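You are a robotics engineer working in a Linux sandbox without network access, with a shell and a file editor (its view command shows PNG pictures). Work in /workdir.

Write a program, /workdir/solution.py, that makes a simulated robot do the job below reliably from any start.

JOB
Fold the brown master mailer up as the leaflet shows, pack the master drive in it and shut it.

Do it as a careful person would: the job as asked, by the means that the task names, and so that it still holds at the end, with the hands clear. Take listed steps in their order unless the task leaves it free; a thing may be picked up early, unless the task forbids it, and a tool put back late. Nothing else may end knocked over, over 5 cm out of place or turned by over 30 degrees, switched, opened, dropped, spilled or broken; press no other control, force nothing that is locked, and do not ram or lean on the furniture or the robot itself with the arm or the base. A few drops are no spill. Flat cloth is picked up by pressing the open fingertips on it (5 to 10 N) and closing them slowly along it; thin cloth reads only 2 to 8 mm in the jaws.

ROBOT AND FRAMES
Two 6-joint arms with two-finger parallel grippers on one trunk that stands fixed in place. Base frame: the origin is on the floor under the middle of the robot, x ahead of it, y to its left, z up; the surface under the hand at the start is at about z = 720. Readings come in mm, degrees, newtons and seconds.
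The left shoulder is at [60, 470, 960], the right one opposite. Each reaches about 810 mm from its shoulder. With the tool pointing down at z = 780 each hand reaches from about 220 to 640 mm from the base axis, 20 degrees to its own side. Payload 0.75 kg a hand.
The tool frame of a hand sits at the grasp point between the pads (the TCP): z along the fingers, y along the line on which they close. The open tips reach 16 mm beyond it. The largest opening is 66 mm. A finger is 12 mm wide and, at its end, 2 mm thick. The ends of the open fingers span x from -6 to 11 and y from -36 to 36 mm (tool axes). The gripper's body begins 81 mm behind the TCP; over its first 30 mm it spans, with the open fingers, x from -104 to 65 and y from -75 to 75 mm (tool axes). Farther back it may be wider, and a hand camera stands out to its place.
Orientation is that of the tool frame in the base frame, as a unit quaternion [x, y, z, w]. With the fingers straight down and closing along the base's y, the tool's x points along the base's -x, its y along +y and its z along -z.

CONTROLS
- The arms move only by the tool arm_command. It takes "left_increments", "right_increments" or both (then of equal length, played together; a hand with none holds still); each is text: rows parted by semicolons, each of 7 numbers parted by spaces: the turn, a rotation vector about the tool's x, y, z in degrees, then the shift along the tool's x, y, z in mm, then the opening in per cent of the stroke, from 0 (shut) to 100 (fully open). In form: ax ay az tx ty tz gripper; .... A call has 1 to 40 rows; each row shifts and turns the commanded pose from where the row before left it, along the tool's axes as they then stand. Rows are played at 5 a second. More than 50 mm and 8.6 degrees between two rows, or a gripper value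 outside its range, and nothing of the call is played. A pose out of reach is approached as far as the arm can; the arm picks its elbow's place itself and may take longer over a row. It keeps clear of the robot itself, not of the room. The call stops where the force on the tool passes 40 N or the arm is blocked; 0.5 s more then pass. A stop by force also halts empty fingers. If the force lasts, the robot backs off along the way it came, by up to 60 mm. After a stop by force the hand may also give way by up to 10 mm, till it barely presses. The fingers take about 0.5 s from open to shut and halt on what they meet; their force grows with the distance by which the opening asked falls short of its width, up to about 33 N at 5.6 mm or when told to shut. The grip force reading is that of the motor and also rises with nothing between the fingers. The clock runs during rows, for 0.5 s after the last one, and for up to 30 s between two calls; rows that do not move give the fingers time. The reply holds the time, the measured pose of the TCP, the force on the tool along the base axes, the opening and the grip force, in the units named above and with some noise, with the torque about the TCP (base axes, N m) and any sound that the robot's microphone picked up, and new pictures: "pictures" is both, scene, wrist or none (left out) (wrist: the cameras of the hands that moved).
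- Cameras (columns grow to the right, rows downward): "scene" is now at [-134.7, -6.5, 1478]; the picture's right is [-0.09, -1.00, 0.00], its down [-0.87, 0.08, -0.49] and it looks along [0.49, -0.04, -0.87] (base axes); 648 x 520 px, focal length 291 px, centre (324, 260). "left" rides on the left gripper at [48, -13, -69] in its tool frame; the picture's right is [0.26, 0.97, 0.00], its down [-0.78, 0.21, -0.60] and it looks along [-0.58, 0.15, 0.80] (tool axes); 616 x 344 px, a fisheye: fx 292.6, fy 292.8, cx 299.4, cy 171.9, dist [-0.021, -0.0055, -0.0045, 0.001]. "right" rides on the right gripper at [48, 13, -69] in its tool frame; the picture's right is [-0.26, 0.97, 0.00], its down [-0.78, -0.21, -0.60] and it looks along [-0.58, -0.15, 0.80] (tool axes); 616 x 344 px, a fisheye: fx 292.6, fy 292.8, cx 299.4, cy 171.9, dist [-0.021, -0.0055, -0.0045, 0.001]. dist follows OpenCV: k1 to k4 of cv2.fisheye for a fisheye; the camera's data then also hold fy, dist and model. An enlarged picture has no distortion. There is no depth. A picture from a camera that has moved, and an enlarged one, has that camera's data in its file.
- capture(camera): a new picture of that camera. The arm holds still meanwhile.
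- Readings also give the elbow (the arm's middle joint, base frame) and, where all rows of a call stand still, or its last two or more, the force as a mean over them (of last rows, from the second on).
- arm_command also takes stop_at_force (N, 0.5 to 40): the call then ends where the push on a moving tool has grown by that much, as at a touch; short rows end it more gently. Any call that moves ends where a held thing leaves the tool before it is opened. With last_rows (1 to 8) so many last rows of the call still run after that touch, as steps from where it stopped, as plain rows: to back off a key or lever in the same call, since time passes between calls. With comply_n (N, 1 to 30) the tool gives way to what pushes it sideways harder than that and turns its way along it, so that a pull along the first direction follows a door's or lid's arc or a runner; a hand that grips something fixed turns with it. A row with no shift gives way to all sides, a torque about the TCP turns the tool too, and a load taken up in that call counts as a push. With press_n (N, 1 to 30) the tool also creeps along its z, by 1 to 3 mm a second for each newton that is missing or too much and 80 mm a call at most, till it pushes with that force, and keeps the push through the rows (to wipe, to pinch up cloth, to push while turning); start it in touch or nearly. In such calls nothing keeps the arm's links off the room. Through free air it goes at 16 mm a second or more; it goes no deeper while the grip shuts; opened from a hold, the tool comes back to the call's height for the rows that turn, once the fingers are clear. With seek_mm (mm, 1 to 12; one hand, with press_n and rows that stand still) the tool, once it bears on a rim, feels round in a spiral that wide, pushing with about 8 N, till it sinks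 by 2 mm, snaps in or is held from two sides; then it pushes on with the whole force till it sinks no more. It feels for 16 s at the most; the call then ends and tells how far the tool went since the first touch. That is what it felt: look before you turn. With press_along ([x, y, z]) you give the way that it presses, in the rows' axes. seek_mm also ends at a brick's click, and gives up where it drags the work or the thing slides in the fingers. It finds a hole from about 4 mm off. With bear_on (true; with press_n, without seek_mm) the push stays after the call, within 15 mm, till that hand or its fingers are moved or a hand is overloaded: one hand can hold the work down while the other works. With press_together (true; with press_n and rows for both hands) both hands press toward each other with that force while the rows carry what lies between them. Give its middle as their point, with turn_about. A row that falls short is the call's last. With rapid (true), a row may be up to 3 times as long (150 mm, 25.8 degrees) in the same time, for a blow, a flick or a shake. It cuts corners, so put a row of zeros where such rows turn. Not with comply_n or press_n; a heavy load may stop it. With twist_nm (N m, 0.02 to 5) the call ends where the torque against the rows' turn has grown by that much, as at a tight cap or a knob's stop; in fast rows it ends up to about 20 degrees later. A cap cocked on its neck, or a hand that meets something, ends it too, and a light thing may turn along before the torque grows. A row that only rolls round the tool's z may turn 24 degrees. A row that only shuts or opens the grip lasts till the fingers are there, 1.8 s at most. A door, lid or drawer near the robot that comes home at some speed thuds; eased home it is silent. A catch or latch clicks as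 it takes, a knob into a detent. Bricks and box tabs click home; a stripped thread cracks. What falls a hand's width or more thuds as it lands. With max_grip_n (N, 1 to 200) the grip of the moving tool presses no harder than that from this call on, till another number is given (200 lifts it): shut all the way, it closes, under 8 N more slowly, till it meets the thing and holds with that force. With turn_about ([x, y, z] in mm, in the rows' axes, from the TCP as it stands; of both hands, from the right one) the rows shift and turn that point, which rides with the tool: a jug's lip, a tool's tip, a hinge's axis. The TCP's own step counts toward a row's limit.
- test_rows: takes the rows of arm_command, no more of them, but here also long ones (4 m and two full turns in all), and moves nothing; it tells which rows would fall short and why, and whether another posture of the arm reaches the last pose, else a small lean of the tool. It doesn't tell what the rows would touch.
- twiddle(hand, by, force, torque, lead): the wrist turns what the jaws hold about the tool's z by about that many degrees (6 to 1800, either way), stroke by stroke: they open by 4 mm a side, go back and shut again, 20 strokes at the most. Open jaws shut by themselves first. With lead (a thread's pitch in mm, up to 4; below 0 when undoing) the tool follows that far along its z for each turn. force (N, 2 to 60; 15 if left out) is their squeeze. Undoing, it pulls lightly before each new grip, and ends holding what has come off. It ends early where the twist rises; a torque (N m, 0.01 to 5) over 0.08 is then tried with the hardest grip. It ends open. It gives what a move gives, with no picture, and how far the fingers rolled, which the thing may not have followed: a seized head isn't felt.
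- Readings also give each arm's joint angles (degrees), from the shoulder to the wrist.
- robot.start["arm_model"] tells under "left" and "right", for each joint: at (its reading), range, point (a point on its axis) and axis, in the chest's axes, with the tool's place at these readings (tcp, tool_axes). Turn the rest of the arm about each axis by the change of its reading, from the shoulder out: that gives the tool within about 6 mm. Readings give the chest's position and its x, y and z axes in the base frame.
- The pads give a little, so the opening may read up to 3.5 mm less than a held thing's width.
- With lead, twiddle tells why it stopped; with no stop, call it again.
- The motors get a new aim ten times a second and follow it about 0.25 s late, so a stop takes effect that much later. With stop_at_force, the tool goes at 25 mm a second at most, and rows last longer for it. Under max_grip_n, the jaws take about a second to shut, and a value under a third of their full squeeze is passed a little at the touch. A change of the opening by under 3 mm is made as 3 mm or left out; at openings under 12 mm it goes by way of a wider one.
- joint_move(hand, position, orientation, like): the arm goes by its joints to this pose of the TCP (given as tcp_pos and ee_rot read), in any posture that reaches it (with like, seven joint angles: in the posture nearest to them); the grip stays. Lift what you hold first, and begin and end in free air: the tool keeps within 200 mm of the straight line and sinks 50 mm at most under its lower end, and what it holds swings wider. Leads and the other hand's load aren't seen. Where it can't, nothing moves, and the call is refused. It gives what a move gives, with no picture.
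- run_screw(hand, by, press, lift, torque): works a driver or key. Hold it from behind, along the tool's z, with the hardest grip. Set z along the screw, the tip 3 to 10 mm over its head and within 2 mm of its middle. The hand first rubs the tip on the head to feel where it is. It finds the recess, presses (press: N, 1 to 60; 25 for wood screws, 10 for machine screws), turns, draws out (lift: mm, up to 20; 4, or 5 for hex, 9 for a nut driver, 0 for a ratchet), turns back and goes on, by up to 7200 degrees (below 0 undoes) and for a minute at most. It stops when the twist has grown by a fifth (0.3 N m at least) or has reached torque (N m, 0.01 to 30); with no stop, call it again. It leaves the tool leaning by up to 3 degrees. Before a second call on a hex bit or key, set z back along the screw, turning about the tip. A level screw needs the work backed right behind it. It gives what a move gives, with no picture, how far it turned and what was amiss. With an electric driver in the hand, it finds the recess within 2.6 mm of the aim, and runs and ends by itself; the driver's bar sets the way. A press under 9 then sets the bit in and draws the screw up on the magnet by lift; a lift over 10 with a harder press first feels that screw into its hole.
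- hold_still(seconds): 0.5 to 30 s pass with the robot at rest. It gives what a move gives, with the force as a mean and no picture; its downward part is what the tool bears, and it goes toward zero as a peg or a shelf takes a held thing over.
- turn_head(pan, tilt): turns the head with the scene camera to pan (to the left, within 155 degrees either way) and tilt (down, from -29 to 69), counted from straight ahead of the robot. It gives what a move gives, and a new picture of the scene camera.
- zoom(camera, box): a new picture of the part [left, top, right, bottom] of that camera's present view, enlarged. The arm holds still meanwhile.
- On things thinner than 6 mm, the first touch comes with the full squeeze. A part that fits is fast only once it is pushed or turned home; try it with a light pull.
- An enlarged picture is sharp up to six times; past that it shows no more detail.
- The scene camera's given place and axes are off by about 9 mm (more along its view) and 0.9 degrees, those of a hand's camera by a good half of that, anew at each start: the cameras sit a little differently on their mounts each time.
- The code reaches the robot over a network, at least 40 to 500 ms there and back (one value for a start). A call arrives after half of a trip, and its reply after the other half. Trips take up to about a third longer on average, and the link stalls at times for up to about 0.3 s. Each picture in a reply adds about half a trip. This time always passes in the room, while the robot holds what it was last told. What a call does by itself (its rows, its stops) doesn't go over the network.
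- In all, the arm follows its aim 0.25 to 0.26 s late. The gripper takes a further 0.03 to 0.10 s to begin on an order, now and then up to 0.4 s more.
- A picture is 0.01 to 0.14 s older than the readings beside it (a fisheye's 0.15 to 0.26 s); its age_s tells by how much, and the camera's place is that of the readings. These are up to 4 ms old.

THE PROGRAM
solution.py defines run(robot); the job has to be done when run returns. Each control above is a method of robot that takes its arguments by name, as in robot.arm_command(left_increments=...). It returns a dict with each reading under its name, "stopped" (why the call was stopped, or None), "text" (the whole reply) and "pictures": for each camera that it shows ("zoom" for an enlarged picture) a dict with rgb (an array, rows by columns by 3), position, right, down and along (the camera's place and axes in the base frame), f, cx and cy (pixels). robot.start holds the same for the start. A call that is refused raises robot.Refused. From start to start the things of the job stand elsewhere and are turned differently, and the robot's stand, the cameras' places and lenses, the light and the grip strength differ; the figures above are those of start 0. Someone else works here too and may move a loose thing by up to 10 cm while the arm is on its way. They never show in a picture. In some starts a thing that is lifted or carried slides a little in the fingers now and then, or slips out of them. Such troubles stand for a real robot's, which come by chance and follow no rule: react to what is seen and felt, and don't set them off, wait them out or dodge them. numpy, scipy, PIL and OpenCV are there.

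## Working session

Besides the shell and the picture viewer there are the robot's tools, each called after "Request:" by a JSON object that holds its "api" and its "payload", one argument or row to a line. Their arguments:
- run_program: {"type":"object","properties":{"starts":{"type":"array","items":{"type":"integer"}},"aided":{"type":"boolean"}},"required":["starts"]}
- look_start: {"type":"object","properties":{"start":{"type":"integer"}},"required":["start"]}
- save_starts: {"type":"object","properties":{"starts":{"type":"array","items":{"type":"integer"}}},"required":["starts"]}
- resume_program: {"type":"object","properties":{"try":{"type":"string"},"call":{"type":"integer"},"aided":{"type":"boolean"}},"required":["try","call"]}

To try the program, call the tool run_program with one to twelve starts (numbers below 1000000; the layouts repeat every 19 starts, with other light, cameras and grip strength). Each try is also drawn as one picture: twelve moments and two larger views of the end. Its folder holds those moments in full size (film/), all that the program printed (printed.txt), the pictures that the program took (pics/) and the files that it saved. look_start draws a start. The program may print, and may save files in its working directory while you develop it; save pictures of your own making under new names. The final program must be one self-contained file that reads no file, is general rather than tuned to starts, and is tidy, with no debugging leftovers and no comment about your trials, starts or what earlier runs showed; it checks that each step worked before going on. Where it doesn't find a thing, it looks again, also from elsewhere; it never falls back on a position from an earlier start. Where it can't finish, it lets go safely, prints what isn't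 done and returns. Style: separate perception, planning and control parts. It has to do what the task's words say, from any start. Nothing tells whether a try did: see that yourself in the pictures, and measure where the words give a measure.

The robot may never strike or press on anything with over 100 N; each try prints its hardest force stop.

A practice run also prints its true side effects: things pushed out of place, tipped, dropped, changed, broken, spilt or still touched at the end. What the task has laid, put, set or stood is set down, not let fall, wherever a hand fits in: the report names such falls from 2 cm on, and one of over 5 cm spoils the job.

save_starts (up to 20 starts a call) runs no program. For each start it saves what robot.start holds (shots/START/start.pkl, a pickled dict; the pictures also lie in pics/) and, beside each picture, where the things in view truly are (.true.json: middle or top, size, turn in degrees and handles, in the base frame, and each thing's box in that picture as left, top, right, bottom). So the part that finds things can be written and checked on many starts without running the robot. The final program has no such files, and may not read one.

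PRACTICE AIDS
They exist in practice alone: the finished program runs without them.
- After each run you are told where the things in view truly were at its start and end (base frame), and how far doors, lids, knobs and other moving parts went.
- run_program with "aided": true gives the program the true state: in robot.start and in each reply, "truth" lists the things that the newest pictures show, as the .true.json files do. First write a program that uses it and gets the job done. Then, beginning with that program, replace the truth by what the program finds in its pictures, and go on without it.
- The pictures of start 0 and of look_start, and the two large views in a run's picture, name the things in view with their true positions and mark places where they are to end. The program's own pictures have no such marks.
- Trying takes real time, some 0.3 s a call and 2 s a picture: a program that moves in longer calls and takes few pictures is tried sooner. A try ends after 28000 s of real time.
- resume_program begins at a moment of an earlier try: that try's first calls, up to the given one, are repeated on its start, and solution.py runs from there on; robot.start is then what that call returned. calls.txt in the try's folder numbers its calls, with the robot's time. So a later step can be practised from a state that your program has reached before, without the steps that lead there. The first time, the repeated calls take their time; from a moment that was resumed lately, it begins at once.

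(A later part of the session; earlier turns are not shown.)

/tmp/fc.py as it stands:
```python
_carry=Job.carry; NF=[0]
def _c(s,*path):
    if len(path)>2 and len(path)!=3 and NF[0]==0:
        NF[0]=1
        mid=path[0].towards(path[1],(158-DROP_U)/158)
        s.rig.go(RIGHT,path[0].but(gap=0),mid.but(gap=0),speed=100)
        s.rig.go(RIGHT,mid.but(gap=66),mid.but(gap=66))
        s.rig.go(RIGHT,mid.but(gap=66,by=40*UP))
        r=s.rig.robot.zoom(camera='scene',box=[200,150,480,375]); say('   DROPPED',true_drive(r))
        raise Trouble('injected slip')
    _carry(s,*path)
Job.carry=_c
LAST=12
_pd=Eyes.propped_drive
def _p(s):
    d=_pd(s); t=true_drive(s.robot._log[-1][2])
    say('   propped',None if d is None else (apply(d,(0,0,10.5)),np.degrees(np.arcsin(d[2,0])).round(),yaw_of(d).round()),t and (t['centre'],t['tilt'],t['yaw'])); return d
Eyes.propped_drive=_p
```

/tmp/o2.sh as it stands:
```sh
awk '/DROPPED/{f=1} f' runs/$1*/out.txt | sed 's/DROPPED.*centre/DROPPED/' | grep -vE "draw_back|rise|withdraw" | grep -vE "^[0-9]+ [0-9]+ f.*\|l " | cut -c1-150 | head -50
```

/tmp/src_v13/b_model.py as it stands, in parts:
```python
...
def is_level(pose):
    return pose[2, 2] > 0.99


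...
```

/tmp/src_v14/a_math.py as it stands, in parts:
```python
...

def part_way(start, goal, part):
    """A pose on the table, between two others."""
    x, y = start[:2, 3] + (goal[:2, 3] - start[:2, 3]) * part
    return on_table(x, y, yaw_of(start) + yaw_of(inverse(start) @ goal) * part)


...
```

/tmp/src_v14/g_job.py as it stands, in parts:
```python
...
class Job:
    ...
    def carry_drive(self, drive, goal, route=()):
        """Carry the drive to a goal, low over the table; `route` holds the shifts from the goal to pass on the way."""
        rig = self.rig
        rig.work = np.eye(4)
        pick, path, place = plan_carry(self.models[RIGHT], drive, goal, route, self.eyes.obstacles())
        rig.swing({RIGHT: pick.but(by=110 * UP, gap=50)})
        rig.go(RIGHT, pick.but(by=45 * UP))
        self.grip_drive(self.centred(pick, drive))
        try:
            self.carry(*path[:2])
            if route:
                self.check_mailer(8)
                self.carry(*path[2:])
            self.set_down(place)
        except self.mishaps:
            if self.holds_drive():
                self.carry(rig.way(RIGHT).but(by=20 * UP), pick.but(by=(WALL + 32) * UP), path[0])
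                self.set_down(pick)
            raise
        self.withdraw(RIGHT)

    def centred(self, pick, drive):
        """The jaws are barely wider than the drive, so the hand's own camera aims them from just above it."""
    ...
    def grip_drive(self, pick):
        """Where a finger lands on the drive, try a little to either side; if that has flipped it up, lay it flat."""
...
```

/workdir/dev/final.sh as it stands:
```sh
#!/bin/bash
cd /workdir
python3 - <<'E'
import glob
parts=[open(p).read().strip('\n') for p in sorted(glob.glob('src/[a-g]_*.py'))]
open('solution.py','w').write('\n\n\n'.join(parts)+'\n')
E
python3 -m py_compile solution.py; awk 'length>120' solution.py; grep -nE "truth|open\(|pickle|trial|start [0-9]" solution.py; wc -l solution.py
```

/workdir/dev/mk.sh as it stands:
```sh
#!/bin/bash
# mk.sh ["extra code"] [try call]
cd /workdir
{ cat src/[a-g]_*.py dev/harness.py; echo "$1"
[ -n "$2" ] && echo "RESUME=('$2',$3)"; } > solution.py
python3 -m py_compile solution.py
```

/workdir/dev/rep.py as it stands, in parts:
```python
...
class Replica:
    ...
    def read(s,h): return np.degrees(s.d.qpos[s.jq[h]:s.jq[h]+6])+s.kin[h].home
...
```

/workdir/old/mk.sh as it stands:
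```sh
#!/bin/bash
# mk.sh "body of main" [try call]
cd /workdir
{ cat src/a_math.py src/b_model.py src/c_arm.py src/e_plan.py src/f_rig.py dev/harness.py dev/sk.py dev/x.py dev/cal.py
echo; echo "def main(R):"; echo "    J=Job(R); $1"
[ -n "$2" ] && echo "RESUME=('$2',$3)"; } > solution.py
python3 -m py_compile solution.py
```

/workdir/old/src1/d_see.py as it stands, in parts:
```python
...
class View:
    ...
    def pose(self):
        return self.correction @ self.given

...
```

Request:
{"api": "resume_program", "payload": {
  "try": "083_start5002",
  "call": 222,
  "aided": true
}}

```text
start 5002: the program ran to its end; ended at 745 s after 69 calls; force stops 0; side effects: none; picture: runs/088_start5002/film.png
truly, at the start (base frame, mm): brown master mailer middle [351.0, -3.0, 721.0], turned -66.0 degrees; master drive middle [392.0, -247.0, 730.0], turned 13.0 degrees; brown master mailer inside top [355.0, -2.0, 723.0], turned -66.0 degrees; brown master mailer left outer wall middle [305.0, 102.0, 721.0], turned to -0.0 degrees (shut 90.0, open 0.0); brown master mailer left back ear middle [382.0, 130.0, 721.0], turned to 0.0 degrees (shut 90.0, open 0.0); microphone sleeve middle [450.0, -445.0, 768.0], turned -90.0 degrees; brown master mailer left wall top middle [293.0, 129.0, 721.0], turned to 0.0 degrees (shut 90.0, open 0.0); brown master mailer back wall middle [427.0, 30.0, 721.0], turned to -0.0 degrees (shut 90.0, open 0.0); brown master mailer left inner wall middle [281.0, 156.0, 721.0], turned to 0.0 degrees (shut 90.0, open 0.0); brown master mailer left front ear middle [232.0, 64.0, 721.0], turned to -0.0 degrees (shut 90.0, open 0.0); brown master mailer front wall middle [276.0, -37.0, 721.0], turned to 0.0 degrees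 (shut 90.0, open 0.0); brown master mailer left lid wing middle [464.0, 151.0, 721.0], turned to 0.0 degrees (shut 90.0, open 0.0); microphone capsule middle [360.0, -445.0, 745.0], turned -90.0 degrees; microphone grille middle [270.0, -445.0, 753.0], turned -90.0 degrees; brown master mailer lid middle [502.0, 63.0, 721.0], turned to -0.0 degrees (shut 90.0, open 0.0); brown master mailer right outer wall middle [398.0, -109.0, 721.0], turned to -0.0 degrees (shut 90.0, open 0.0)
truly, at the end (base frame, mm): brown master mailer middle [350.0, 52.0, 721.0], turned -91.0 degrees; master drive middle [358.0, 50.0, 733.0], turned 94.0 degrees; brown master mailer inside top [354.0, 52.0, 723.0], turned -91.0 degrees; brown master mailer left wall top middle [352.0, 137.0, 775.0], turned to 79.5 degrees (shut 90.0, open 0.0); brown master mailer left lid wing middle [433.0, 124.0, 829.0], turned to 100.2 degrees (shut 90.0, open 0.0); microphone grille middle [270.0, -445.0, 753.0], turned -90.0 degrees; brown master mailer left outer wall middle [352.0, 140.0, 748.0], turned to 89.6 degrees (shut 90.0, open 0.0); brown master mailer left front ear middle [320.0, 137.0, 747.0], turned to 89.5 degrees (shut 90.0, open 0.0); brown master mailer left inner wall middle [352.0, 133.0, 750.0], turned to 99.6 degrees (shut 90.0, open 0.0); brown master mailer left back ear middle [384.0, 136.0, 747.0], turned to 89.5 degrees (shut 90.0, open 0.0); microphone capsule middle [360.0, -445.0, 745.0], turned -90.0 degrees; brown master mailer right lid wing middle [431.0, -23.0, 828.0], turned to 102.4 degrees (shut 90.0, open 0.0); brown master mailer right wall top middle [349.0, -33.0, 775.0], turned to 80.4 degrees (shut 90.0, open 0.0); microphone sleeve middle [450.0, -445.0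, 768.0], turned -90.0 degrees; brown master mailer right outer wall middle [349.0, -37.0, 748.0], turned to 89.5 degrees (shut 90.0, open 0.0); brown master mailer right front ear middle [317.0, -33.0, 747.0], turned to 89.5 degrees (shut 90.0, open 0.0)
truly, parts that move: brown master mailer left outer wall turns from 90 (shut) to 0 (open) degrees: -0 at the start, -0 to 89.6 on the way, 89.6 at the end; brown master mailer left back ear turns from 90 (shut) to 0 (open) degrees: 0 at the start, 0 to 89.5 on the way, 89.5 at the end; brown master mailer left wall top turns from 90 (shut) to 0 (open) degrees: 0 at the start, 0 to 79.5 on the way, 79.5 at the end; brown master mailer back wall turns from 90 (shut) to 0 (open) degrees: -0 at the start, -0 to 89.2 on the way, 89.2 at the end; brown master mailer left inner wall turns from 90 (shut) to 0 (open) degrees: 0 at the start, 0 to 99.6 on the way, 99.6 at the end; brown master mailer left front ear turns from 90 (shut) to 0 (open) degrees: -0 at the start, -0 to 89.5 on the way, 89.5 at the end; brown master mailer front wall turns from 90 (shut) to 0 (open) degrees: 0 at the start, 0 to 90.1 on the way, 89.6 at the end; brown master mailer left lid wing turns from 90 (shut) to 0 (open) degrees: 0 at the start, 0 to 100.2 on the way, 100.2 at the end
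packing the drive: injected slip
packing the drive: the drive has moved
packing the drive: the drive has moved
The mailer is folded, packed and shut.
```

```bash
cd /workdir && sh /tmp/o2.sh 088; dev/mk.sh "$(cat /tmp/fc.py; echo DROP_U=128)" 083_start5002 222
```

```text
   DROPPED': [353.0, 1.0, 762.0], 'size': [96.0, 54.0, 21.0], 'yaw': 92.0, 'tilt': 40, 'foot_top_z': [723.0, 801.0]}
## packing the drive: injected slip
   see 239 sh 0.95 d(-1.3 1.5 -0.3) lid -46/-43
   see 241 sh 0.93 d(-1.3 1.5 -0.2) lid -46/-43
   drive None ([353.0, 1.0, 762.0], -88.0, 40)
   propped (array([354.8,   2.8, 760.1]), np.float64(41.0), np.float64(-89.0)) ([353.0, 1.0, 762.0], 40, 92.0)
244 660 carry_drive |r 46 -2 146 e -1 -1 -4 F -4 3 -0 o51 
245 661 carry_drive |r 47 -3 79 e 0 -2 -5 F 1 0 -2 o66 
   hand None
   drive 350.9 -4.4 82 ([353.0, 1.0, 762.0], -88.0, 40)
## packing the drive: the drive has moved
   see 256 sh 0.95 d(-1.3 1.5 -0.3) lid -46/-43
   see 258 sh 0.95 d(-1.3 1.5 -0.3) lid -46/-43
   drive None ([353.0, 1.0, 762.0], -88.0, 40)
   propped (array([354.8,   2.8, 760.1]), np.float64(41.0), np.float64(-89.0)) ([353.0, 1.0, 762.0], 40, 92.0)
261 690 carry_drive |r 45 -2 146 e -1 -1 -3 F -5 3 1 o51 
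262 692 carry_drive |r 47 -2 81 e 0 -1 -3 F 2 -1 -1 o66 
   hand None
   drive 347.4 -5.7 75 ([353.0, 1.0, 762.0], -88.0, 40)
## packing the drive: the drive has moved
   see 273 sh 0.95 d(-1.3 1.5 -0.2) lid -46/-43
   see 275 sh 0.95 d(-1.3 1.5 -0.3) lid -46/-43
   drive None ([353.0, 1.0, 762.0], -88.0, 40)
   propped (array([354.8,   2.9, 760.1]), np.float64(41.0), np.float64(-89.0)) ([353.0, 1.0, 762.0], 40, 92.0)
278 721 carry_drive |r 45 -1 146 e -2 0 -3 F -4 3 0 o51 
279 722 carry_drive |r 50 -2 80 e 3 -1 -5 F -1 -1 -1 o66 
   hand None
   drive 355.1 -3.8 90 ([353.0, 1.0, 762.0], -88.0, 40)
282 725 grip_drive |r 48 -2 35 e 1 -1 -4 F 0 0 -1 o66 
283 727 grip_drive (356 49 -89) |r 48 -4 33 e 1 -2 -7 F -2 1 -5 o51 
284 729 carry (355 48 -88) |r 82 -6 92 e 1 -2 -6 F 4 -1 3 o51 
   see 285 sh 0.97 d(-0.9 1.3 -0.1) 
286 733 carry |r -1 0 23 e 2 -3 -7 F -1 2 0 o51 
287 735 set_down (356 53 -89) |r -3 3 13 e -5 2 0 F -1 0 -7 o51 
288 738 set_down (350 52 -91) lid=-42 |r 2 7 114 e 1 0 -4 F -1 0 2 o50 
   see 290 sh 0.99 d(-1.0 1.7 -0.2) lid -45/-42
   drive 359.0 51.2 -86 ([358.0, 50.0, 733.0], -86.0, 0)
## The mailer is folded, packed and shut.
```

Request:
{"api": "resume_program", "payload": {
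  "try": "083_start5002",
  "call": 222,
  "aided": true
}}

```text
start 5002: the program ran to its end; ended at 728 s after 58 calls; force stops 0; side effects: none; picture: runs/089_start5002/film.png
truly, at the start (base frame, mm): brown master mailer middle [351.0, -3.0, 721.0], turned -66.0 degrees; master drive middle [392.0, -247.0, 730.0], turned 13.0 degrees; brown master mailer inside top [355.0, -2.0, 723.0], turned -66.0 degrees; brown master mailer left outer wall middle [305.0, 102.0, 721.0], turned to -0.0 degrees (shut 90.0, open 0.0); brown master mailer left back ear middle [382.0, 130.0, 721.0], turned to 0.0 degrees (shut 90.0, open 0.0); microphone sleeve middle [450.0, -445.0, 768.0], turned -90.0 degrees; brown master mailer left wall top middle [293.0, 129.0, 721.0], turned to 0.0 degrees (shut 90.0, open 0.0); brown master mailer back wall middle [427.0, 30.0, 721.0], turned to -0.0 degrees (shut 90.0, open 0.0); brown master mailer left inner wall middle [281.0, 156.0, 721.0], turned to 0.0 degrees (shut 90.0, open 0.0); brown master mailer left front ear middle [232.0, 64.0, 721.0], turned to -0.0 degrees (shut 90.0, open 0.0); brown master mailer front wall middle [276.0, -37.0, 721.0], turned to 0.0 degrees (shut 90.0, open 0.0); brown master mailer left lid wing middle [464.0, 151.0, 721.0], turned to 0.0 degrees (shut 90.0, open 0.0); microphone capsule middle [360.0, -445.0, 745.0], turned -90.0 degrees; microphone grille middle [270.0, -445.0, 753.0], turned -90.0 degrees; brown master mailer lid middle [502.0, 63.0, 721.0], turned to -0.0 degrees (shut 90.0, open 0.0); brown master mailer right outer wall middle [398.0, -109.0, 721.0], turned to -0.0 degrees (shut 90.0, open 0.0)
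truly, at the end (base frame, mm): brown master mailer middle [357.0, 90.0, 721.0], turned -86.0 degrees; master drive middle [359.0, 90.0, 733.0], turned 90.0 degrees; brown master mailer inside top [361.0, 91.0, 723.0], turned -86.0 degrees; brown master mailer left lid wing middle [434.0, 169.0, 829.0], turned to 100.1 degrees (shut 90.0, open 0.0); brown master mailer left wall top middle [351.0, 175.0, 775.0], turned to 79.8 degrees (shut 90.0, open 0.0); brown master mailer left outer wall middle [351.0, 179.0, 748.0], turned to 89.5 degrees (shut 90.0, open 0.0); brown master mailer left front ear middle [319.0, 173.0, 747.0], turned to 89.5 degrees (shut 90.0, open 0.0); brown master mailer left inner wall middle [352.0, 171.0, 750.0], turned to 99.3 degrees (shut 90.0, open 0.0); microphone grille middle [270.0, -445.0, 753.0], turned -90.0 degrees; brown master mailer left back ear middle [384.0, 177.0, 747.0], turned to 89.5 degrees (shut 90.0, open 0.0); brown master mailer tuck flap middle [479.0, 99.0, 876.0], turned to 67.4 degrees (shut 90.0, open 0.0); microphone capsule middle [360.0, -445.0, 745.0], turned -90.0 degrees; microphone sleeve middle [450.0, -445.0, 768.0], turned -90.0 degrees; brown master mailer lid middle [452.0, 97.0, 815.0], turned to -41.6 degrees (shut 90.0, open 0.0); brown master mailer front wall middle [300.0, 86.0, 748.0], turned to 89.0 degrees (shut 90.0, open 0.0); brown master mailer right wall top middle [363.0, 5.0, 775.0], turned to 80.5 degrees (shut 90.0, open 0.0)
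truly, parts that move: brown master mailer left outer wall turns from 90 (shut) to 0 (open) degrees: -0 at the start, -0 to 90.4 on the way, 89.5 at the end; brown master mailer left back ear turns from 90 (shut) to 0 (open) degrees: 0 at the start, 0 to 89.5 on the way, 89.5 at the end; brown master mailer left wall top turns from 90 (shut) to 0 (open) degrees: 0 at the start, 0 to 80.2 on the way, 79.8 at the end; brown master mailer back wall turns from 90 (shut) to 0 (open) degrees: -0 at the start, -0 to 89.3 on the way, 88.9 at the end; brown master mailer left inner wall turns from 90 (shut) to 0 (open) degrees: 0 at the start, 0 to 100.3 on the way, 99.3 at the end; brown master mailer left front ear turns from 90 (shut) to 0 (open) degrees: -0 at the start, -0 to 89.5 on the way, 89.5 at the end; brown master mailer front wall turns from 90 (shut) to 0 (open) degrees: 0 at the start, 0 to 90.1 on the way, 89 at the end; brown master mailer left lid wing turns from 90 (shut) to 0 (open) degrees: 0 at the start, 0 to 100.2 on the way, 100.1 at the end
packing the drive: injected slip
The mailer is folded, packed and shut.
```

```bash
cd /workdir && sh /tmp/o2.sh 089; dev/mk.sh "$(cat /tmp/fc.py; echo DROP_U=68)" 083_start5002 222
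```

```text
   DROPPED': [405.0, -53.0, 730.0], 'size': [96.0, 54.0, 21.0], 'yaw': 41.0, 'tilt': 0, 'foot_top_z': [720.0, 741.0]}
## packing the drive: injected slip
   see 239 sh 0.93 d(-0.9 1.4 -0.4) 
241 651 steady |l -145 -37 122 e 1 2 -2 F 0 0 -1 o40 |r 186 -30 127 e -3 0 -3 F 0 3 -1 o0 
   see 242 sh 0.90 d(-1.1 1.5 -0.5) 
243 656 steady lid=-42 |l -84 -1 36 e 3 2 -1 F 4 3 -11 o8 
   see 244 sh 0.88 d(-1.3 1.5 -0.5) 
245 659 slide (363 48 -88) |l -83 -1 36 e -2 5 -1 F 5 1 -7 o8 
246 660 slide (363 47 -89) |l -84 -1 36 e -2 5 -1 F 6 3 -14 o8 
247 664 let_go |l -142 -40 122 e 1 1 -2 F -3 -1 1 o36 
   see 249 sh 0.94 d(-1.3 1.5 -0.1) lid -45/-42
   see 251 sh 0.95 d(-1.2 1.4 -0.1) lid -45/-42
   drive None ([391.0, -93.0, 730.0], 39.0, 0)
   propped None ([391.0, -93.0, 730.0], 0, 39.0)
   drive 390.7 -89.8 38 ([391.0, -93.0, 730.0], 39.0, 0)
257 678 steady |l -146 -37 123 e 1 2 -2 F -1 0 -1 o39 |r 185 -28 129 e -3 1 -1 F -1 1 -1 o0 
   see 258 sh 0.88 d(-1.6 1.4 -0.3) lid -45/-42
259 684 steady (364 47 -89) |l -84 -1 36 e 3 3 -1 F 3 4 -10 o8 
   see 260 sh 0.93 d(-2.0 1.1 -0.4) lid -45/-42
261 686 slide (357 98 -90) |l -84 -1 36 e 3 1 -1 F -3 -1 1 o8 
262 688 slide (356 98 -90) |l -84 -1 36 e 2 1 -1 F -2 -1 -1 o8 
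263 691 let_go |l -144 -36 124 e 2 2 -1 F -3 0 2 o36 
   see 265 sh 0.99 d(-1.8 1.9 -0.3) 
   drive 390.8 -90.1 38 ([391.0, -93.0, 730.0], 39.0, 0)
268 702 carry_drive |r 185 33 114 e -3 -2 -2 F -3 2 -1 o49 
269 704 carry_drive |r 186 30 47 e -3 -4 -4 F 1 0 -1 o66 
   hand [ 1.2 -0.3 -0.1]
271 706 grip_drive |r 185 32 2 e -4 -2 -4 F -4 3 -3 o66 
272 708 grip_drive |r 185 34 3 e -5 0 -3 F -4 2 -3 o49 
273 711 carry |r 155 -7 20 e -2 -3 -3 F -1 2 1 o49 
   see 274 sh 0.99 d(-1.5 1.8 -0.2) lid -45/-42
275 716 carry |r -2 2 19 e 0 -1 -7 F -3 2 -1 o49 
276 718 set_down |r -5 4 5 e -3 1 -4 F -3 1 -6 o49 
277 721 set_down (357 90 -86) F=89 |r -9 3 114 e 1 1 -0 F 1 -1 1 o50 
   see 279 sh 0.98 d(-1.2 1.6 -0.4) 
   drive 360.9 91.9 90 ([359.0, 90.0, 733.0], -90.0, 0)
## The mailer is folded, packed and shut.
```

Request:
{"api": "resume_program", "payload": {
  "try": "083_start5002",
  "call": 222,
  "aided": true
}}

```text
start 5002: the program ran to its end; ended at 743 s after 68 calls; force stops 0; side effects: none; picture: runs/090_start5002/film.png
truly, at the start (base frame, mm): brown master mailer middle [351.0, -3.0, 721.0], turned -66.0 degrees; master drive middle [392.0, -247.0, 730.0], turned 13.0 degrees; brown master mailer inside top [355.0, -2.0, 723.0], turned -66.0 degrees; brown master mailer left outer wall middle [305.0, 102.0, 721.0], turned to -0.0 degrees (shut 90.0, open 0.0); brown master mailer left back ear middle [382.0, 130.0, 721.0], turned to 0.0 degrees (shut 90.0, open 0.0); microphone sleeve middle [450.0, -445.0, 768.0], turned -90.0 degrees; brown master mailer left wall top middle [293.0, 129.0, 721.0], turned to 0.0 degrees (shut 90.0, open 0.0); brown master mailer back wall middle [427.0, 30.0, 721.0], turned to -0.0 degrees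 (shut 90.0, open 0.0); brown master mailer left inner wall middle [281.0, 156.0, 721.0], turned to 0.0 degrees (shut 90.0, open 0.0); brown master mailer left front ear middle [232.0, 64.0, 721.0], turned to -0.0 degrees (shut 90.0, open 0.0); brown master mailer front wall middle [276.0, -37.0, 721.0], turned to 0.0 degrees (shut 90.0, open 0.0); brown master mailer left lid wing middle [464.0, 151.0, 721.0], turned to 0.0 degrees (shut 90.0, open 0.0); microphone capsule middle [360.0, -445.0, 745.0], turned -90.0 degrees; microphone grille middle [270.0, -445.0, 753.0], turned -90.0 degrees; brown master mailer lid middle [502.0, 63.0, 721.0], turned to -0.0 degrees (shut 90.0, open 0.0); brown master mailer right outer wall middle [398.0, -109.0, 721.0], turned to -0.0 degrees (shut 90.0, open 0.0)
truly, at the end (base frame, mm): brown master mailer middle [352.0, 57.0, 721.0], turned -90.0 degrees; master drive middle [361.0, 49.0, 733.0], turned 96.0 degrees; brown master mailer inside top [356.0, 57.0, 723.0], turned -90.0 degrees; brown master mailer left lid wing middle [434.0, 131.0, 828.0], turned to 100.2 degrees (shut 90.0, open 0.0); brown master mailer left wall top middle [352.0, 142.0, 775.0], turned to 79.5 degrees (shut 90.0, open 0.0); microphone grille middle [270.0, -445.0, 753.0], turned -90.0 degrees; brown master mailer left outer wall middle [352.0, 146.0, 748.0], turned to 89.6 degrees (shut 90.0, open 0.0); brown master mailer left inner wall middle [352.0, 139.0, 750.0], turned to 99.6 degrees (shut 90.0, open 0.0); brown master mailer left back ear middle [384.0, 142.0, 747.0], turned to 89.5 degrees (shut 90.0, open 0.0); microphone capsule middle [360.0, -445.0, 745.0], turned -90.0 degrees; microphone sleeve middle [450.0, -445.0, 768.0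], turned -90.0 degrees; brown master mailer right wall top middle [352.0, -28.0, 775.0], turned to 80.7 degrees (shut 90.0, open 0.0); brown master mailer right lid wing middle [434.0, -16.0, 828.0], turned to 101.8 degrees (shut 90.0, open 0.0); brown master mailer tuck flap middle [475.0, 57.0, 875.0], turned to 67.4 degrees (shut 90.0, open 0.0); brown master mailer right outer wall middle [352.0, -31.0, 748.0], turned to 89.5 degrees (shut 90.0, open 0.0); brown master mailer right front ear middle [320.0, -28.0, 747.0], turned to 89.5 degrees (shut 90.0, open 0.0)
truly, parts that move: brown master mailer left outer wall turns from 90 (shut) to 0 (open) degrees: -0 at the start, -0 to 89.6 on the way, 89.6 at the end; brown master mailer left back ear turns from 90 (shut) to 0 (open) degrees: 0 at the start, 0 to 89.5 on the way, 89.5 at the end; brown master mailer left wall top turns from 90 (shut) to 0 (open) degrees: 0 at the start, 0 to 79.5 on the way, 79.5 at the end; brown master mailer back wall turns from 90 (shut) to 0 (open) degrees: -0 at the start, -0 to 89.2 on the way, 89.2 at the end; brown master mailer left inner wall turns from 90 (shut) to 0 (open) degrees: 0 at the start, 0 to 99.6 on the way, 99.6 at the end; brown master mailer left front ear turns from 90 (shut) to 0 (open) degrees: -0 at the start, -0 to 89.5 on the way, 89.5 at the end; brown master mailer front wall turns from 90 (shut) to 0 (open) degrees: 0 at the start, 0 to 90.1 on the way, 89.8 at the end; brown master mailer left lid wing turns from 90 (shut) to 0 (open) degrees: 0 at the start, 0 to 100.2 on the way, 100.2 at the end
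packing the drive: injected slip
packing the drive: the drive has moved
packing the drive: the drive has moved
The mailer is folded, packed and shut.
```

```bash
cd /workdir && sh /tmp/o2.sh 090
```

```text
   DROPPED': [352.0, -10.0, 766.0], 'size': [96.0, 54.0, 21.0], 'yaw': 91.0, 'tilt': 49, 'foot_top_z': [723.0, 809.0]}
## packing the drive: injected slip
   see 239 sh 0.95 d(-1.5 1.5 -0.2) lid -46/-43
   see 241 sh 0.95 d(-1.5 1.5 -0.2) lid -46/-43
   drive None ([352.0, -10.0, 766.0], -89.0, 49)
   propped (array([353.6,  -7.4, 764. ]), np.float64(49.0), np.float64(-89.0)) ([352.0, -10.0, 766.0], 49, 91.0)
244 659 carry_drive |r 55 -4 151 e -2 -1 -3 F -5 3 0 o51 
245 661 carry_drive |r 57 -4 82 e 0 -1 -6 F 0 0 -1 o66 
   hand None
   drive 342.7 -16.9 61 ([352.0, -10.0, 766.0], -89.0, 49)
## packing the drive: the drive has moved
   see 256 sh 0.92 d(-1.4 1.5 -0.2) lid -46/-43
   see 258 sh 0.94 d(-1.4 1.5 -0.2) lid -46/-43
   drive None ([352.0, -10.0, 766.0], -89.0, 49)
   propped (array([353.6,  -7.4, 763.9]), np.float64(49.0), np.float64(-89.0)) ([352.0, -10.0, 766.0], 49, 91.0)
261 689 carry_drive |r 57 -4 151 e 0 -2 -2 F -5 3 0 o51 
262 691 carry_drive |r 57 -4 86 e 0 -2 -3 F 0 1 -0 o66 
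   hand None
   drive 342.6 -16.7 61 ([352.0, -10.0, 766.0], -89.0, 49)
## packing the drive: the drive has moved
   see 273 sh 0.94 d(-1.5 1.5 -0.2) lid -46/-43
   see 275 sh 0.93 d(-1.5 1.5 -0.2) lid -46/-43
   drive None ([352.0, -10.0, 766.0], -89.0, 49)
   propped (array([353.6,  -7.3, 764. ]), np.float64(49.0), np.float64(-89.0)) ([352.0, -10.0, 766.0], 49, 91.0)
278 719 carry_drive |r 57 -3 151 e 0 0 -2 F -4 4 1 o51 
279 721 carry_drive |r 56 -3 84 e -1 -1 -4 F 1 -1 -1 o66 
   hand [ 0.5  3.8 -1.9]
281 723 grip_drive |r 58 -7 40 e 0 0 -3 F 0 -1 -2 o66 
282 725 grip_drive (353 49 -89) |r 58 -4 39 e 0 0 -4 F -2 2 -6 o52 
283 727 carry (352 48 -89) |r 83 -1 92 e 1 0 -6 F 4 -2 3 o52 
   see 284 sh 0.97 d(-0.7 1.3 -0.1) 
285 730 carry |r -1 4 25 e 2 -1 -4 F -3 2 -2 o52 
286 733 set_down (355 58 -88) |r 5 6 11 e -2 3 -2 F 0 0 -6 o51 
287 736 set_down (352 57 -90) |r 5 8 116 e -1 3 -2 F 0 0 2 o50 
   see 289 sh 0.99 d(-1.0 1.4 -0.0) 
   drive 362.1 50.8 -85 ([361.0, 49.0, 733.0], -84.0, 0)
## The mailer is folded, packed and shut.
```

```bash
cd /workdir && grep -n -B1 -A3 "is_level" /tmp/src_v13/*.py | head -30; python3 - <<'E'
p='src/g_job.py'; s=open(p).read()
s=s.replace("self.grip_drive(self.centred(pick, drive))","self.grip_drive(self.centred(pick, drive) if is_level(drive) else pick)")
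open(p,'w').write(s)
p='src/a_math.py'; s=open(p).read()
s=s.replace("def part_way(start","def is_level(pose):\n    return pose[2, 2] > 0.99\n\n\ndef part_way(start")
open(p,'w').write(s)
E
dev/mk.sh "$(cat /tmp/fc.py; echo DROP_U=68)" 083_start5002 222
```

```text
/tmp/src_v13/b_model.py-82-
/tmp/src_v13/b_model.py:83:def is_level(pose):
/tmp/src_v13/b_model.py-84-    return pose[2, 2] > 0.99
/tmp/src_v13/b_model.py-85-
/tmp/src_v13/b_model.py-86-
--
/tmp/src_v13/g_job.py-261-        rig.go(RIGHT, pick.but(by=45 * UP))
/tmp/src_v13/g_job.py:262:        if is_level(drive):
/tmp/src_v13/g_job.py-263-            self.check_drive(drive, 4)
/tmp/src_v13/g_job.py-264-        self.grip_drive(pick)
/tmp/src_v13/g_job.py-265-        try:
```

Request:
{"api": "resume_program", "payload": {
  "try": "083_start5002",
  "call": 222,
  "aided": true
}}

```text
start 5002: the program ran to its end; ended at 680 s after 33 calls; force stops 0; side effects: none; picture: runs/091_start5002/film.png
truly, at the start (base frame, mm): brown master mailer middle [351.0, -3.0, 721.0], turned -66.0 degrees; master drive middle [392.0, -247.0, 730.0], turned 13.0 degrees; brown master mailer inside top [355.0, -2.0, 723.0], turned -66.0 degrees; brown master mailer left outer wall middle [305.0, 102.0, 721.0], turned to -0.0 degrees (shut 90.0, open 0.0); brown master mailer left back ear middle [382.0, 130.0, 721.0], turned to 0.0 degrees (shut 90.0, open 0.0); microphone sleeve middle [450.0, -445.0, 768.0], turned -90.0 degrees; brown master mailer left wall top middle [293.0, 129.0, 721.0], turned to 0.0 degrees (shut 90.0, open 0.0); brown master mailer back wall middle [427.0, 30.0, 721.0], turned to -0.0 degrees (shut 90.0, open 0.0); brown master mailer left inner wall middle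 [281.0, 156.0, 721.0], turned to 0.0 degrees (shut 90.0, open 0.0); brown master mailer left front ear middle [232.0, 64.0, 721.0], turned to -0.0 degrees (shut 90.0, open 0.0); brown master mailer front wall middle [276.0, -37.0, 721.0], turned to 0.0 degrees (shut 90.0, open 0.0); brown master mailer left lid wing middle [464.0, 151.0, 721.0], turned to 0.0 degrees (shut 90.0, open 0.0); microphone capsule middle [360.0, -445.0, 745.0], turned -90.0 degrees; microphone grille middle [270.0, -445.0, 753.0], turned -90.0 degrees; brown master mailer lid middle [502.0, 63.0, 721.0], turned to -0.0 degrees (shut 90.0, open 0.0); brown master mailer right outer wall middle [398.0, -109.0, 721.0], turned to -0.0 degrees (shut 90.0, open 0.0)
truly, at the end (base frame, mm): brown master mailer middle [353.0, 55.0, 721.0], turned -92.0 degrees; master drive middle [360.0, 46.0, 733.0], turned 91.0 degrees; brown master mailer inside top [357.0, 55.0, 723.0], turned -92.0 degrees; brown master mailer left wall top middle [356.0, 141.0, 775.0], turned to 79.5 degrees (shut 90.0, open 0.0); brown master mailer left lid wing middle [435.0, 127.0, 829.0], turned to 100.2 degrees (shut 90.0, open 0.0); microphone grille middle [270.0, -445.0, 753.0], turned -90.0 degrees; brown master mailer left front ear middle [324.0, 141.0, 747.0], turned to 89.5 degrees (shut 90.0, open 0.0); brown master mailer left outer wall middle [356.0, 144.0, 748.0], turned to 89.6 degrees (shut 90.0, open 0.0); brown master mailer left inner wall middle [356.0, 137.0, 750.0], turned to 99.6 degrees (shut 90.0, open 0.0); brown master mailer left back ear middle [388.0, 140.0, 747.0], turned to 89.5 degrees (shut 90.0, open 0.0); microphone capsule middle [360.0, -445.0, 745.0], turned -90.0 degrees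; microphone sleeve middle [450.0, -445.0, 768.0], turned -90.0 degrees; brown master mailer right lid wing middle [431.0, -20.0, 829.0], turned to 102.4 degrees (shut 90.0, open 0.0); brown master mailer right wall top middle [351.0, -30.0, 775.0], turned to 80.7 degrees (shut 90.0, open 0.0); brown master mailer right outer wall middle [351.0, -33.0, 748.0], turned to 89.5 degrees (shut 90.0, open 0.0); brown master mailer right front ear middle [319.0, -29.0, 747.0], turned to 89.5 degrees (shut 90.0, open 0.0)
truly, parts that move: brown master mailer left outer wall turns from 90 (shut) to 0 (open) degrees: -0 at the start, -0 to 89.6 on the way, 89.6 at the end; brown master mailer left back ear turns from 90 (shut) to 0 (open) degrees: 0 at the start, 0 to 89.5 on the way, 89.5 at the end; brown master mailer left wall top turns from 90 (shut) to 0 (open) degrees: 0 at the start, 0 to 79.5 on the way, 79.5 at the end; brown master mailer back wall turns from 90 (shut) to 0 (open) degrees: -0 at the start, -0 to 89.3 on the way, 89.3 at the end; brown master mailer left inner wall turns from 90 (shut) to 0 (open) degrees: 0 at the start, 0 to 99.6 on the way, 99.6 at the end; brown master mailer left front ear turns from 90 (shut) to 0 (open) degrees: -0 at the start, -0 to 89.5 on the way, 89.5 at the end; brown master mailer front wall turns from 90 (shut) to 0 (open) degrees: 0 at the start, 0 to 90.1 on the way, 89 at the end; brown master mailer left lid wing turns from 90 (shut) to 0 (open) degrees: 0 at the start, 0 to 100.2 on the way, 100.2 at the end
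packing the drive: injected slip
The mailer is folded, packed and shut.
```

```bash
cd /workdir && sh /tmp/o2.sh 091; dev/final.sh; cp solution.py /tmp/final_v6.py; rm -rf /tmp/src_v14; cp -r src /tmp/src_v14
```

```text
   DROPPED': [352.0, -10.0, 766.0], 'size': [96.0, 54.0, 21.0], 'yaw': 91.0, 'tilt': 50, 'foot_top_z': [723.0, 810.0]}
## packing the drive: injected slip
   see 239 sh 0.92 d(-1.2 1.5 -0.2) lid -46/-43
   see 241 sh 0.93 d(-1.2 1.5 -0.2) lid -46/-43
   drive None ([352.0, -10.0, 766.0], -89.0, 50)
   propped (array([354.3,  -7.7, 764.2]), np.float64(50.0), np.float64(-89.0)) ([352.0, -10.0, 766.0], 50, 91.0)
244 657 carry_drive |r 57 -3 151 e -1 -1 -3 F -4 2 1 o51 
245 658 carry_drive |r 58 -2 83 e 0 0 -5 F 1 0 -2 o66 
246 660 grip_drive |r 57 -2 38 e -1 0 -5 F 0 0 -1 o66 
247 662 grip_drive (356 50 -88) |r 57 -4 37 e -1 0 -6 F 2 -1 -5 o52 
248 664 carry |r 84 -5 92 e 1 0 -6 F 4 -3 3 o52 
   see 249 sh 0.96 d(-0.9 1.3 -0.1) 
250 668 carry (357 50 -88) |r -1 -1 24 e -1 -2 -5 F -3 2 -3 o52 
251 670 set_down (360 59 -89) |r 0 1 21 e -8 4 8 F -3 1 -14 o51 
252 673 set_down (353 55 -92) F=89 lid=-40 |r 5 6 117 e 0 2 -1 F 0 0 3 o50 
   see 254 sh 0.99 d(-1.3 1.7 -0.2) lid -44/-40
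   drive 360.9 47.8 -89 ([360.0, 46.0, 733.0], -89.0, 0)
## The mailer is folded, packed and shut.
1992 solution.py
```

Request:
{"api": "run_program", "payload": {
  "starts": [6000,6001,6002,6003,6004,6005,6006,6007,6008,6009],
  "aided": false
}}

```text
start 6000: the program ran to its end; ended at 687 s after 291 calls; force stops 0; side effects: none; picture: runs/092_start6000/film.png
truly, at the start (base frame, mm): brown master mailer middle [290.0, 245.0, 721.0], turned -53.0 degrees; master drive middle [440.0, 25.0, 730.0], turned 52.0 degrees; brown master mailer inside top [293.0, 247.0, 723.0], turned -53.0 degrees; brown master mailer left back ear middle [290.0, 382.0, 721.0], turned to 0.0 degrees (shut 90.0, open 0.0); brown master mailer left outer wall middle [221.0, 337.0, 721.0], turned to -0.0 degrees (shut 90.0, open 0.0); brown master mailer left wall top middle [204.0, 361.0, 721.0], turned to 0.0 degrees (shut 90.0, open 0.0); brown master mailer right front ear middle [290.0, 108.0, 721.0], turned to -0.0 degrees (shut 90.0, open 0.0); brown master mailer left inner wall middle [186.0, 385.0, 721.0], turned to 0.0 degrees (shut 90.0, open 0.0); brown master mailer left lid wing middle [365.0, 421.0, 721.0], turned to 0.0 degrees (shut 90.0, open 0.0); brown master mailer back wall middle [357.0, 294.0, 721.0], turned to -0.0 degrees (shut 90.0, open 0.0); brown master mailer right inner wall middle [394.0, 105.0, 721.0], turned to 0.0 degrees (shut 90.0, open 0.0); brown master mailer right wall top middle [377.0, 129.0, 721.0], turned to 0.0 degrees (shut 90.0, open 0.0); brown master mailer right outer wall middle [359.0, 153.0, 721.0], turned to -0.0 degrees (shut 90.0, open 0.0); brown master mailer left front ear middle [159.0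, 284.0, 721.0], turned to -0.0 degrees (shut 90.0, open 0.0); brown master mailer lid middle [422.0, 343.0, 721.0], turned to -0.0 degrees (shut 90.0, open 0.0); brown master mailer front wall middle [224.0, 195.0, 721.0], turned to 0.0 degrees (shut 90.0, open 0.0)
truly, at the end (base frame, mm): brown master mailer middle [363.0, 59.0, 721.0], turned -84.0 degrees; master drive middle [366.0, 54.0, 733.0], turned 96.0 degrees; brown master mailer inside top [367.0, 60.0, 723.0], turned -84.0 degrees; microphone sleeve middle [400.0, -245.0, 768.0], turned -90.0 degrees; microphone grille middle [220.0, -245.0, 753.0], turned -90.0 degrees; microphone capsule middle [310.0, -245.0, 745.0], turned -90.0 degrees; valve microphone chassis middle [330.0, -385.0, 796.0], turned -90.0 degrees; brown master mailer left wall top middle [354.0, 144.0, 775.0], turned to 79.3 degrees (shut 90.0, open 0.0); brown master mailer left outer wall middle [354.0, 148.0, 748.0], turned to 89.6 degrees (shut 90.0, open 0.0); brown master mailer left front ear middle [322.0, 141.0, 747.0], turned to 89.5 degrees (shut 90.0, open 0.0); brown master mailer left inner wall middle [354.0, 140.0, 750.0], turned to 99.8 degrees (shut 90.0, open 0.0); brown master mailer left lid wing middle [355.0, 133.0, 753.0], turned to 98.8 degrees (shut 90.0, open 0.0); brown master mailer left back ear middle [385.0, 147.0, 746.0], turned to 89.5 degrees (shut 90.0, open 0.0); brown master mailer right wall top middle [371.0, -25.0, 775.0], turned to 81.0 degrees (shut 90.0, open 0.0); brown master mailer right front ear middle [339.0, -28.0, 747.0], turned to 89.5 degrees (shut 90.0, open 0.0); brown master mailer right outer wall middle [372.0, -29.0, 748.0], turned to 89.5 degrees (shut 90.0, open 0.0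)
truly, parts that move: brown master mailer left back ear turns from 90 (shut) to 0 (open) degrees: 0 at the start, -27.7 to 158.2 on the way, 89.5 at the end; brown master mailer left outer wall turns from 90 (shut) to 0 (open) degrees: -0 at the start, -5.2 to 90.5 on the way, 89.6 at the end; brown master mailer left wall top turns from 90 (shut) to 0 (open) degrees: 0 at the start, 0 to 99 on the way, 79.3 at the end; brown master mailer right front ear turns from 90 (shut) to 0 (open) degrees: -0 at the start, -18.2 to 172 on the way, 89.5 at the end; brown master mailer left inner wall turns from 90 (shut) to 0 (open) degrees: 0 at the start, 0 to 104.5 on the way, 99.8 at the end; brown master mailer left lid wing turns from 90 (shut) to 0 (open) degrees: 0 at the start, -33.8 to 172 on the way, 98.8 at the end; brown master mailer back wall turns from 90 (shut) to 0 (open) degrees: -0 at the start, -0.1 to 106.1 on the way, 91.2 at the end; brown master mailer right inner wall turns from 90 (shut) to 0 (open) degrees: 0 at the start, -6.2 to 99.7 on the way, 98.1 at the end
folding the left ears in: the back ear does not stay in
packing the drive: a move was stopped (stopped in row 5 (right hand): the held thing left the tool; the commanded pose is now the measured one)
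The mailer is folded, packed and shut.

start 6001: the program ran to its end; ended at 717 s after 278 calls; force stops 1, the hardest at 40 N; side effects: none; picture: runs/092_start6001/film.png
truly, at the start (base frame, mm): brown master mailer middle [307.0, 159.0, 721.0], turned -63.0 degrees; master drive middle [294.0, -136.0, 730.0], turned -26.0 degrees; brown master mailer inside top [311.0, 161.0, 723.0], turned -63.0 degrees; brown master mailer right inner wall middle [387.0, 4.0, 721.0], turned to 0.0 degrees (shut 90.0, open 0.0); brown master mailer right wall top middle [373.0, 30.0, 721.0], turned to 0.0 degrees (shut 90.0, open 0.0); brown master mailer right outer wall middle [360.0, 57.0, 721.0], turned to -0.0 degrees (shut 90.0, open 0.0); brown master mailer left lid wing middle [411.0, 321.0, 721.0], turned to 0.0 degrees (shut 90.0, open 0.0); brown master mailer right front ear middle [285.0, 24.0, 721.0], turned to -0.0 degrees (shut 90.0, open 0.0); brown master mailer lid middle [453.0, 234.0, 721.0], turned to -0.0 degrees (shut 90.0, open 0.0); brown master mailer tuck flap middle [523.0, 270.0, 721.0], turned to -0.0 degrees (shut 90.0, open 0.0); brown master mailer left back ear middle [330.0, 294.0, 721.0], turned to 0.0 degrees (shut 90.0, open 0.0); brown master mailer back wall middle [381.0, 197.0, 721.0], turned to -0.0 degrees (shut 90.0, open 0.0); brown master mailer right back ear middle [430.0, 99.0, 721.0], turned to 0.0 degrees (shut 90.0, open 0.0); brown master mailer right lid wing middle [498.0, 149.0, 721.0], turned to 0.0 degrees (shut 90.0, open 0.0); brown master mailer left outer wall middle [255.0, 262.0, 721.0], turned to -0.0 degrees (shut 90.0, open 0.0); brown master mailer front wall middle [234.0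, 121.0, 721.0], turned to 0.0 degrees (shut 90.0, open 0.0)
truly, at the end (base frame, mm): brown master mailer middle [355.0, 46.0, 721.0], turned -83.0 degrees; master drive middle [360.0, 45.0, 733.0], turned -84.0 degrees; brown master mailer inside top [359.0, 47.0, 723.0], turned -83.0 degrees; microphone sleeve middle [400.0, -295.0, 768.0], turned -90.0 degrees; microphone grille middle [220.0, -295.0, 753.0], turned -90.0 degrees; microphone capsule middle [310.0, -295.0, 745.0], turned -90.0 degrees; brown master mailer left wall top middle [345.0, 131.0, 775.0], turned to 79.0 degrees (shut 90.0, open 0.0); valve microphone chassis middle [330.0, -435.0, 796.0], turned -90.0 degrees; brown master mailer left outer wall middle [345.0, 134.0, 748.0], turned to 89.6 degrees (shut 90.0, open 0.0); brown master mailer left front ear middle [313.0, 127.0, 747.0], turned to 89.5 degrees (shut 90.0, open 0.0); brown master mailer left inner wall middle [345.0, 127.0, 750.0], turned to 100.1 degrees (shut 90.0, open 0.0); brown master mailer right wall top middle [366.0, -38.0, 775.0], turned to 80.3 degrees (shut 90.0, open 0.0); brown master mailer left lid wing middle [347.0, 120.0, 753.0], turned to 100.1 degrees (shut 90.0, open 0.0); brown master mailer left back ear middle [376.0, 135.0, 746.0], turned to 89.5 degrees (shut 90.0, open 0.0); brown master mailer right front ear middle [334.0, -42.0, 747.0], turned to 89.5 degrees (shut 90.0, open 0.0); brown master mailer right outer wall middle [366.0, -41.0, 748.0], turned to 89.5 degrees (shut 90.0, open 0.0)
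truly, parts that move: brown master mailer right inner wall turns from 90 (shut) to 0 (open) degrees: 0 at the start, -4.2 to 100 on the way, 98.8 at the end; brown master mailer right wall top turns from 90 (shut) to 0 (open) degrees: 0 at the start, -6.4 to 91.7 on the way, 80.3 at the end; brown master mailer right outer wall turns from 90 (shut) to 0 (open) degrees: -0 at the start, -0.1 to 90.6 on the way, 89.5 at the end; brown master mailer left lid wing turns from 90 (shut) to 0 (open) degrees: 0 at the start, -31 to 172 on the way, 100.1 at the end; brown master mailer right front ear turns from 90 (shut) to 0 (open) degrees: -0 at the start, -25.8 to 172 on the way, 89.5 at the end; brown master mailer lid turns from 90 (shut) to 0 (open) degrees: -0 at the start, -75.4 to 91.5 on the way, 91.5 at the end; brown master mailer tuck flap turns from 90 (shut) to 0 (open) degrees: -0 at the start, -0.6 to 117.1 on the way, 88 at the end; brown master mailer left back ear turns from 90 (shut) to 0 (open) degrees: 0 at the start, -24.1 to 157.1 on the way, 89.5 at the end
laying the blank out: a move was stopped (stopped in row 11 (left hand): the force on the tool passed its limit at 40 N (the readings are from after the stop); the commanded pose is now the measured one)
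folding the left ears in: the back ear does not stay in
The mailer is folded, packed and shut.

start 6002: the program ran to its end; ended at 626 s after 252 calls; force stops 0; side effects: none; picture: runs/092_start6002/film.png
truly, at the start (base frame, mm): brown master mailer middle [249.0, 205.0, 721.0], turned -124.0 degrees; master drive middle [384.0, -76.0, 730.0], turned -141.0 degrees; brown master mailer inside top [252.0, 203.0, 723.0], turned -124.0 degrees; brown master mailer left wall top middle [329.0, 325.0, 721.0], turned to 0.0 degrees (shut 90.0, open 0.0); brown master mailer left outer wall middle [313.0, 301.0, 721.0], turned to -0.0 degrees (shut 90.0, open 0.0); brown master mailer left inner wall middle [346.0, 350.0, 721.0], turned to 0.0 degrees (shut 90.0, open 0.0); brown master mailer right lid wing middle [333.0, 33.0, 721.0], turned to 0.0 degrees (shut 90.0, open 0.0); brown master mailer right back ear middle [256.0, 68.0, 721.0], turned to 0.0 degrees (shut 90.0, open 0.0); brown master mailer left back ear middle [378.0, 251.0, 721.0], turned to 0.0 degrees (shut 90.0, open 0.0); brown master mailer left front ear middle [242.0, 342.0, 721.0], turned to -0.0 degrees (shut 90.0, open 0.0); brown master mailer right wall top middle [168.0, 85.0, 721.0], turned to 0.0 degrees (shut 90.0, open 0.0); brown master mailer right outer wall middle [185.0, 109.0, 721.0], turned to -0.0 degrees (shut 90.0, open 0.0); brown master mailer right inner wall middle [152.0, 60.0, 721.0], turned to 0.0 degrees (shut 90.0, open 0.0); brown master mailer lid middle [386.0, 114.0, 721.0], turned to -0.0 degrees (shut 90.0, open 0.0); brown master mailer back wall middle [318.0, 159.0, 721.0], turned to -0.0 degrees (shut 90.0, open 0.0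); brown master mailer left lid wing middle [440.0, 193.0, 721.0], turned to 0.0 degrees (shut 90.0, open 0.0)
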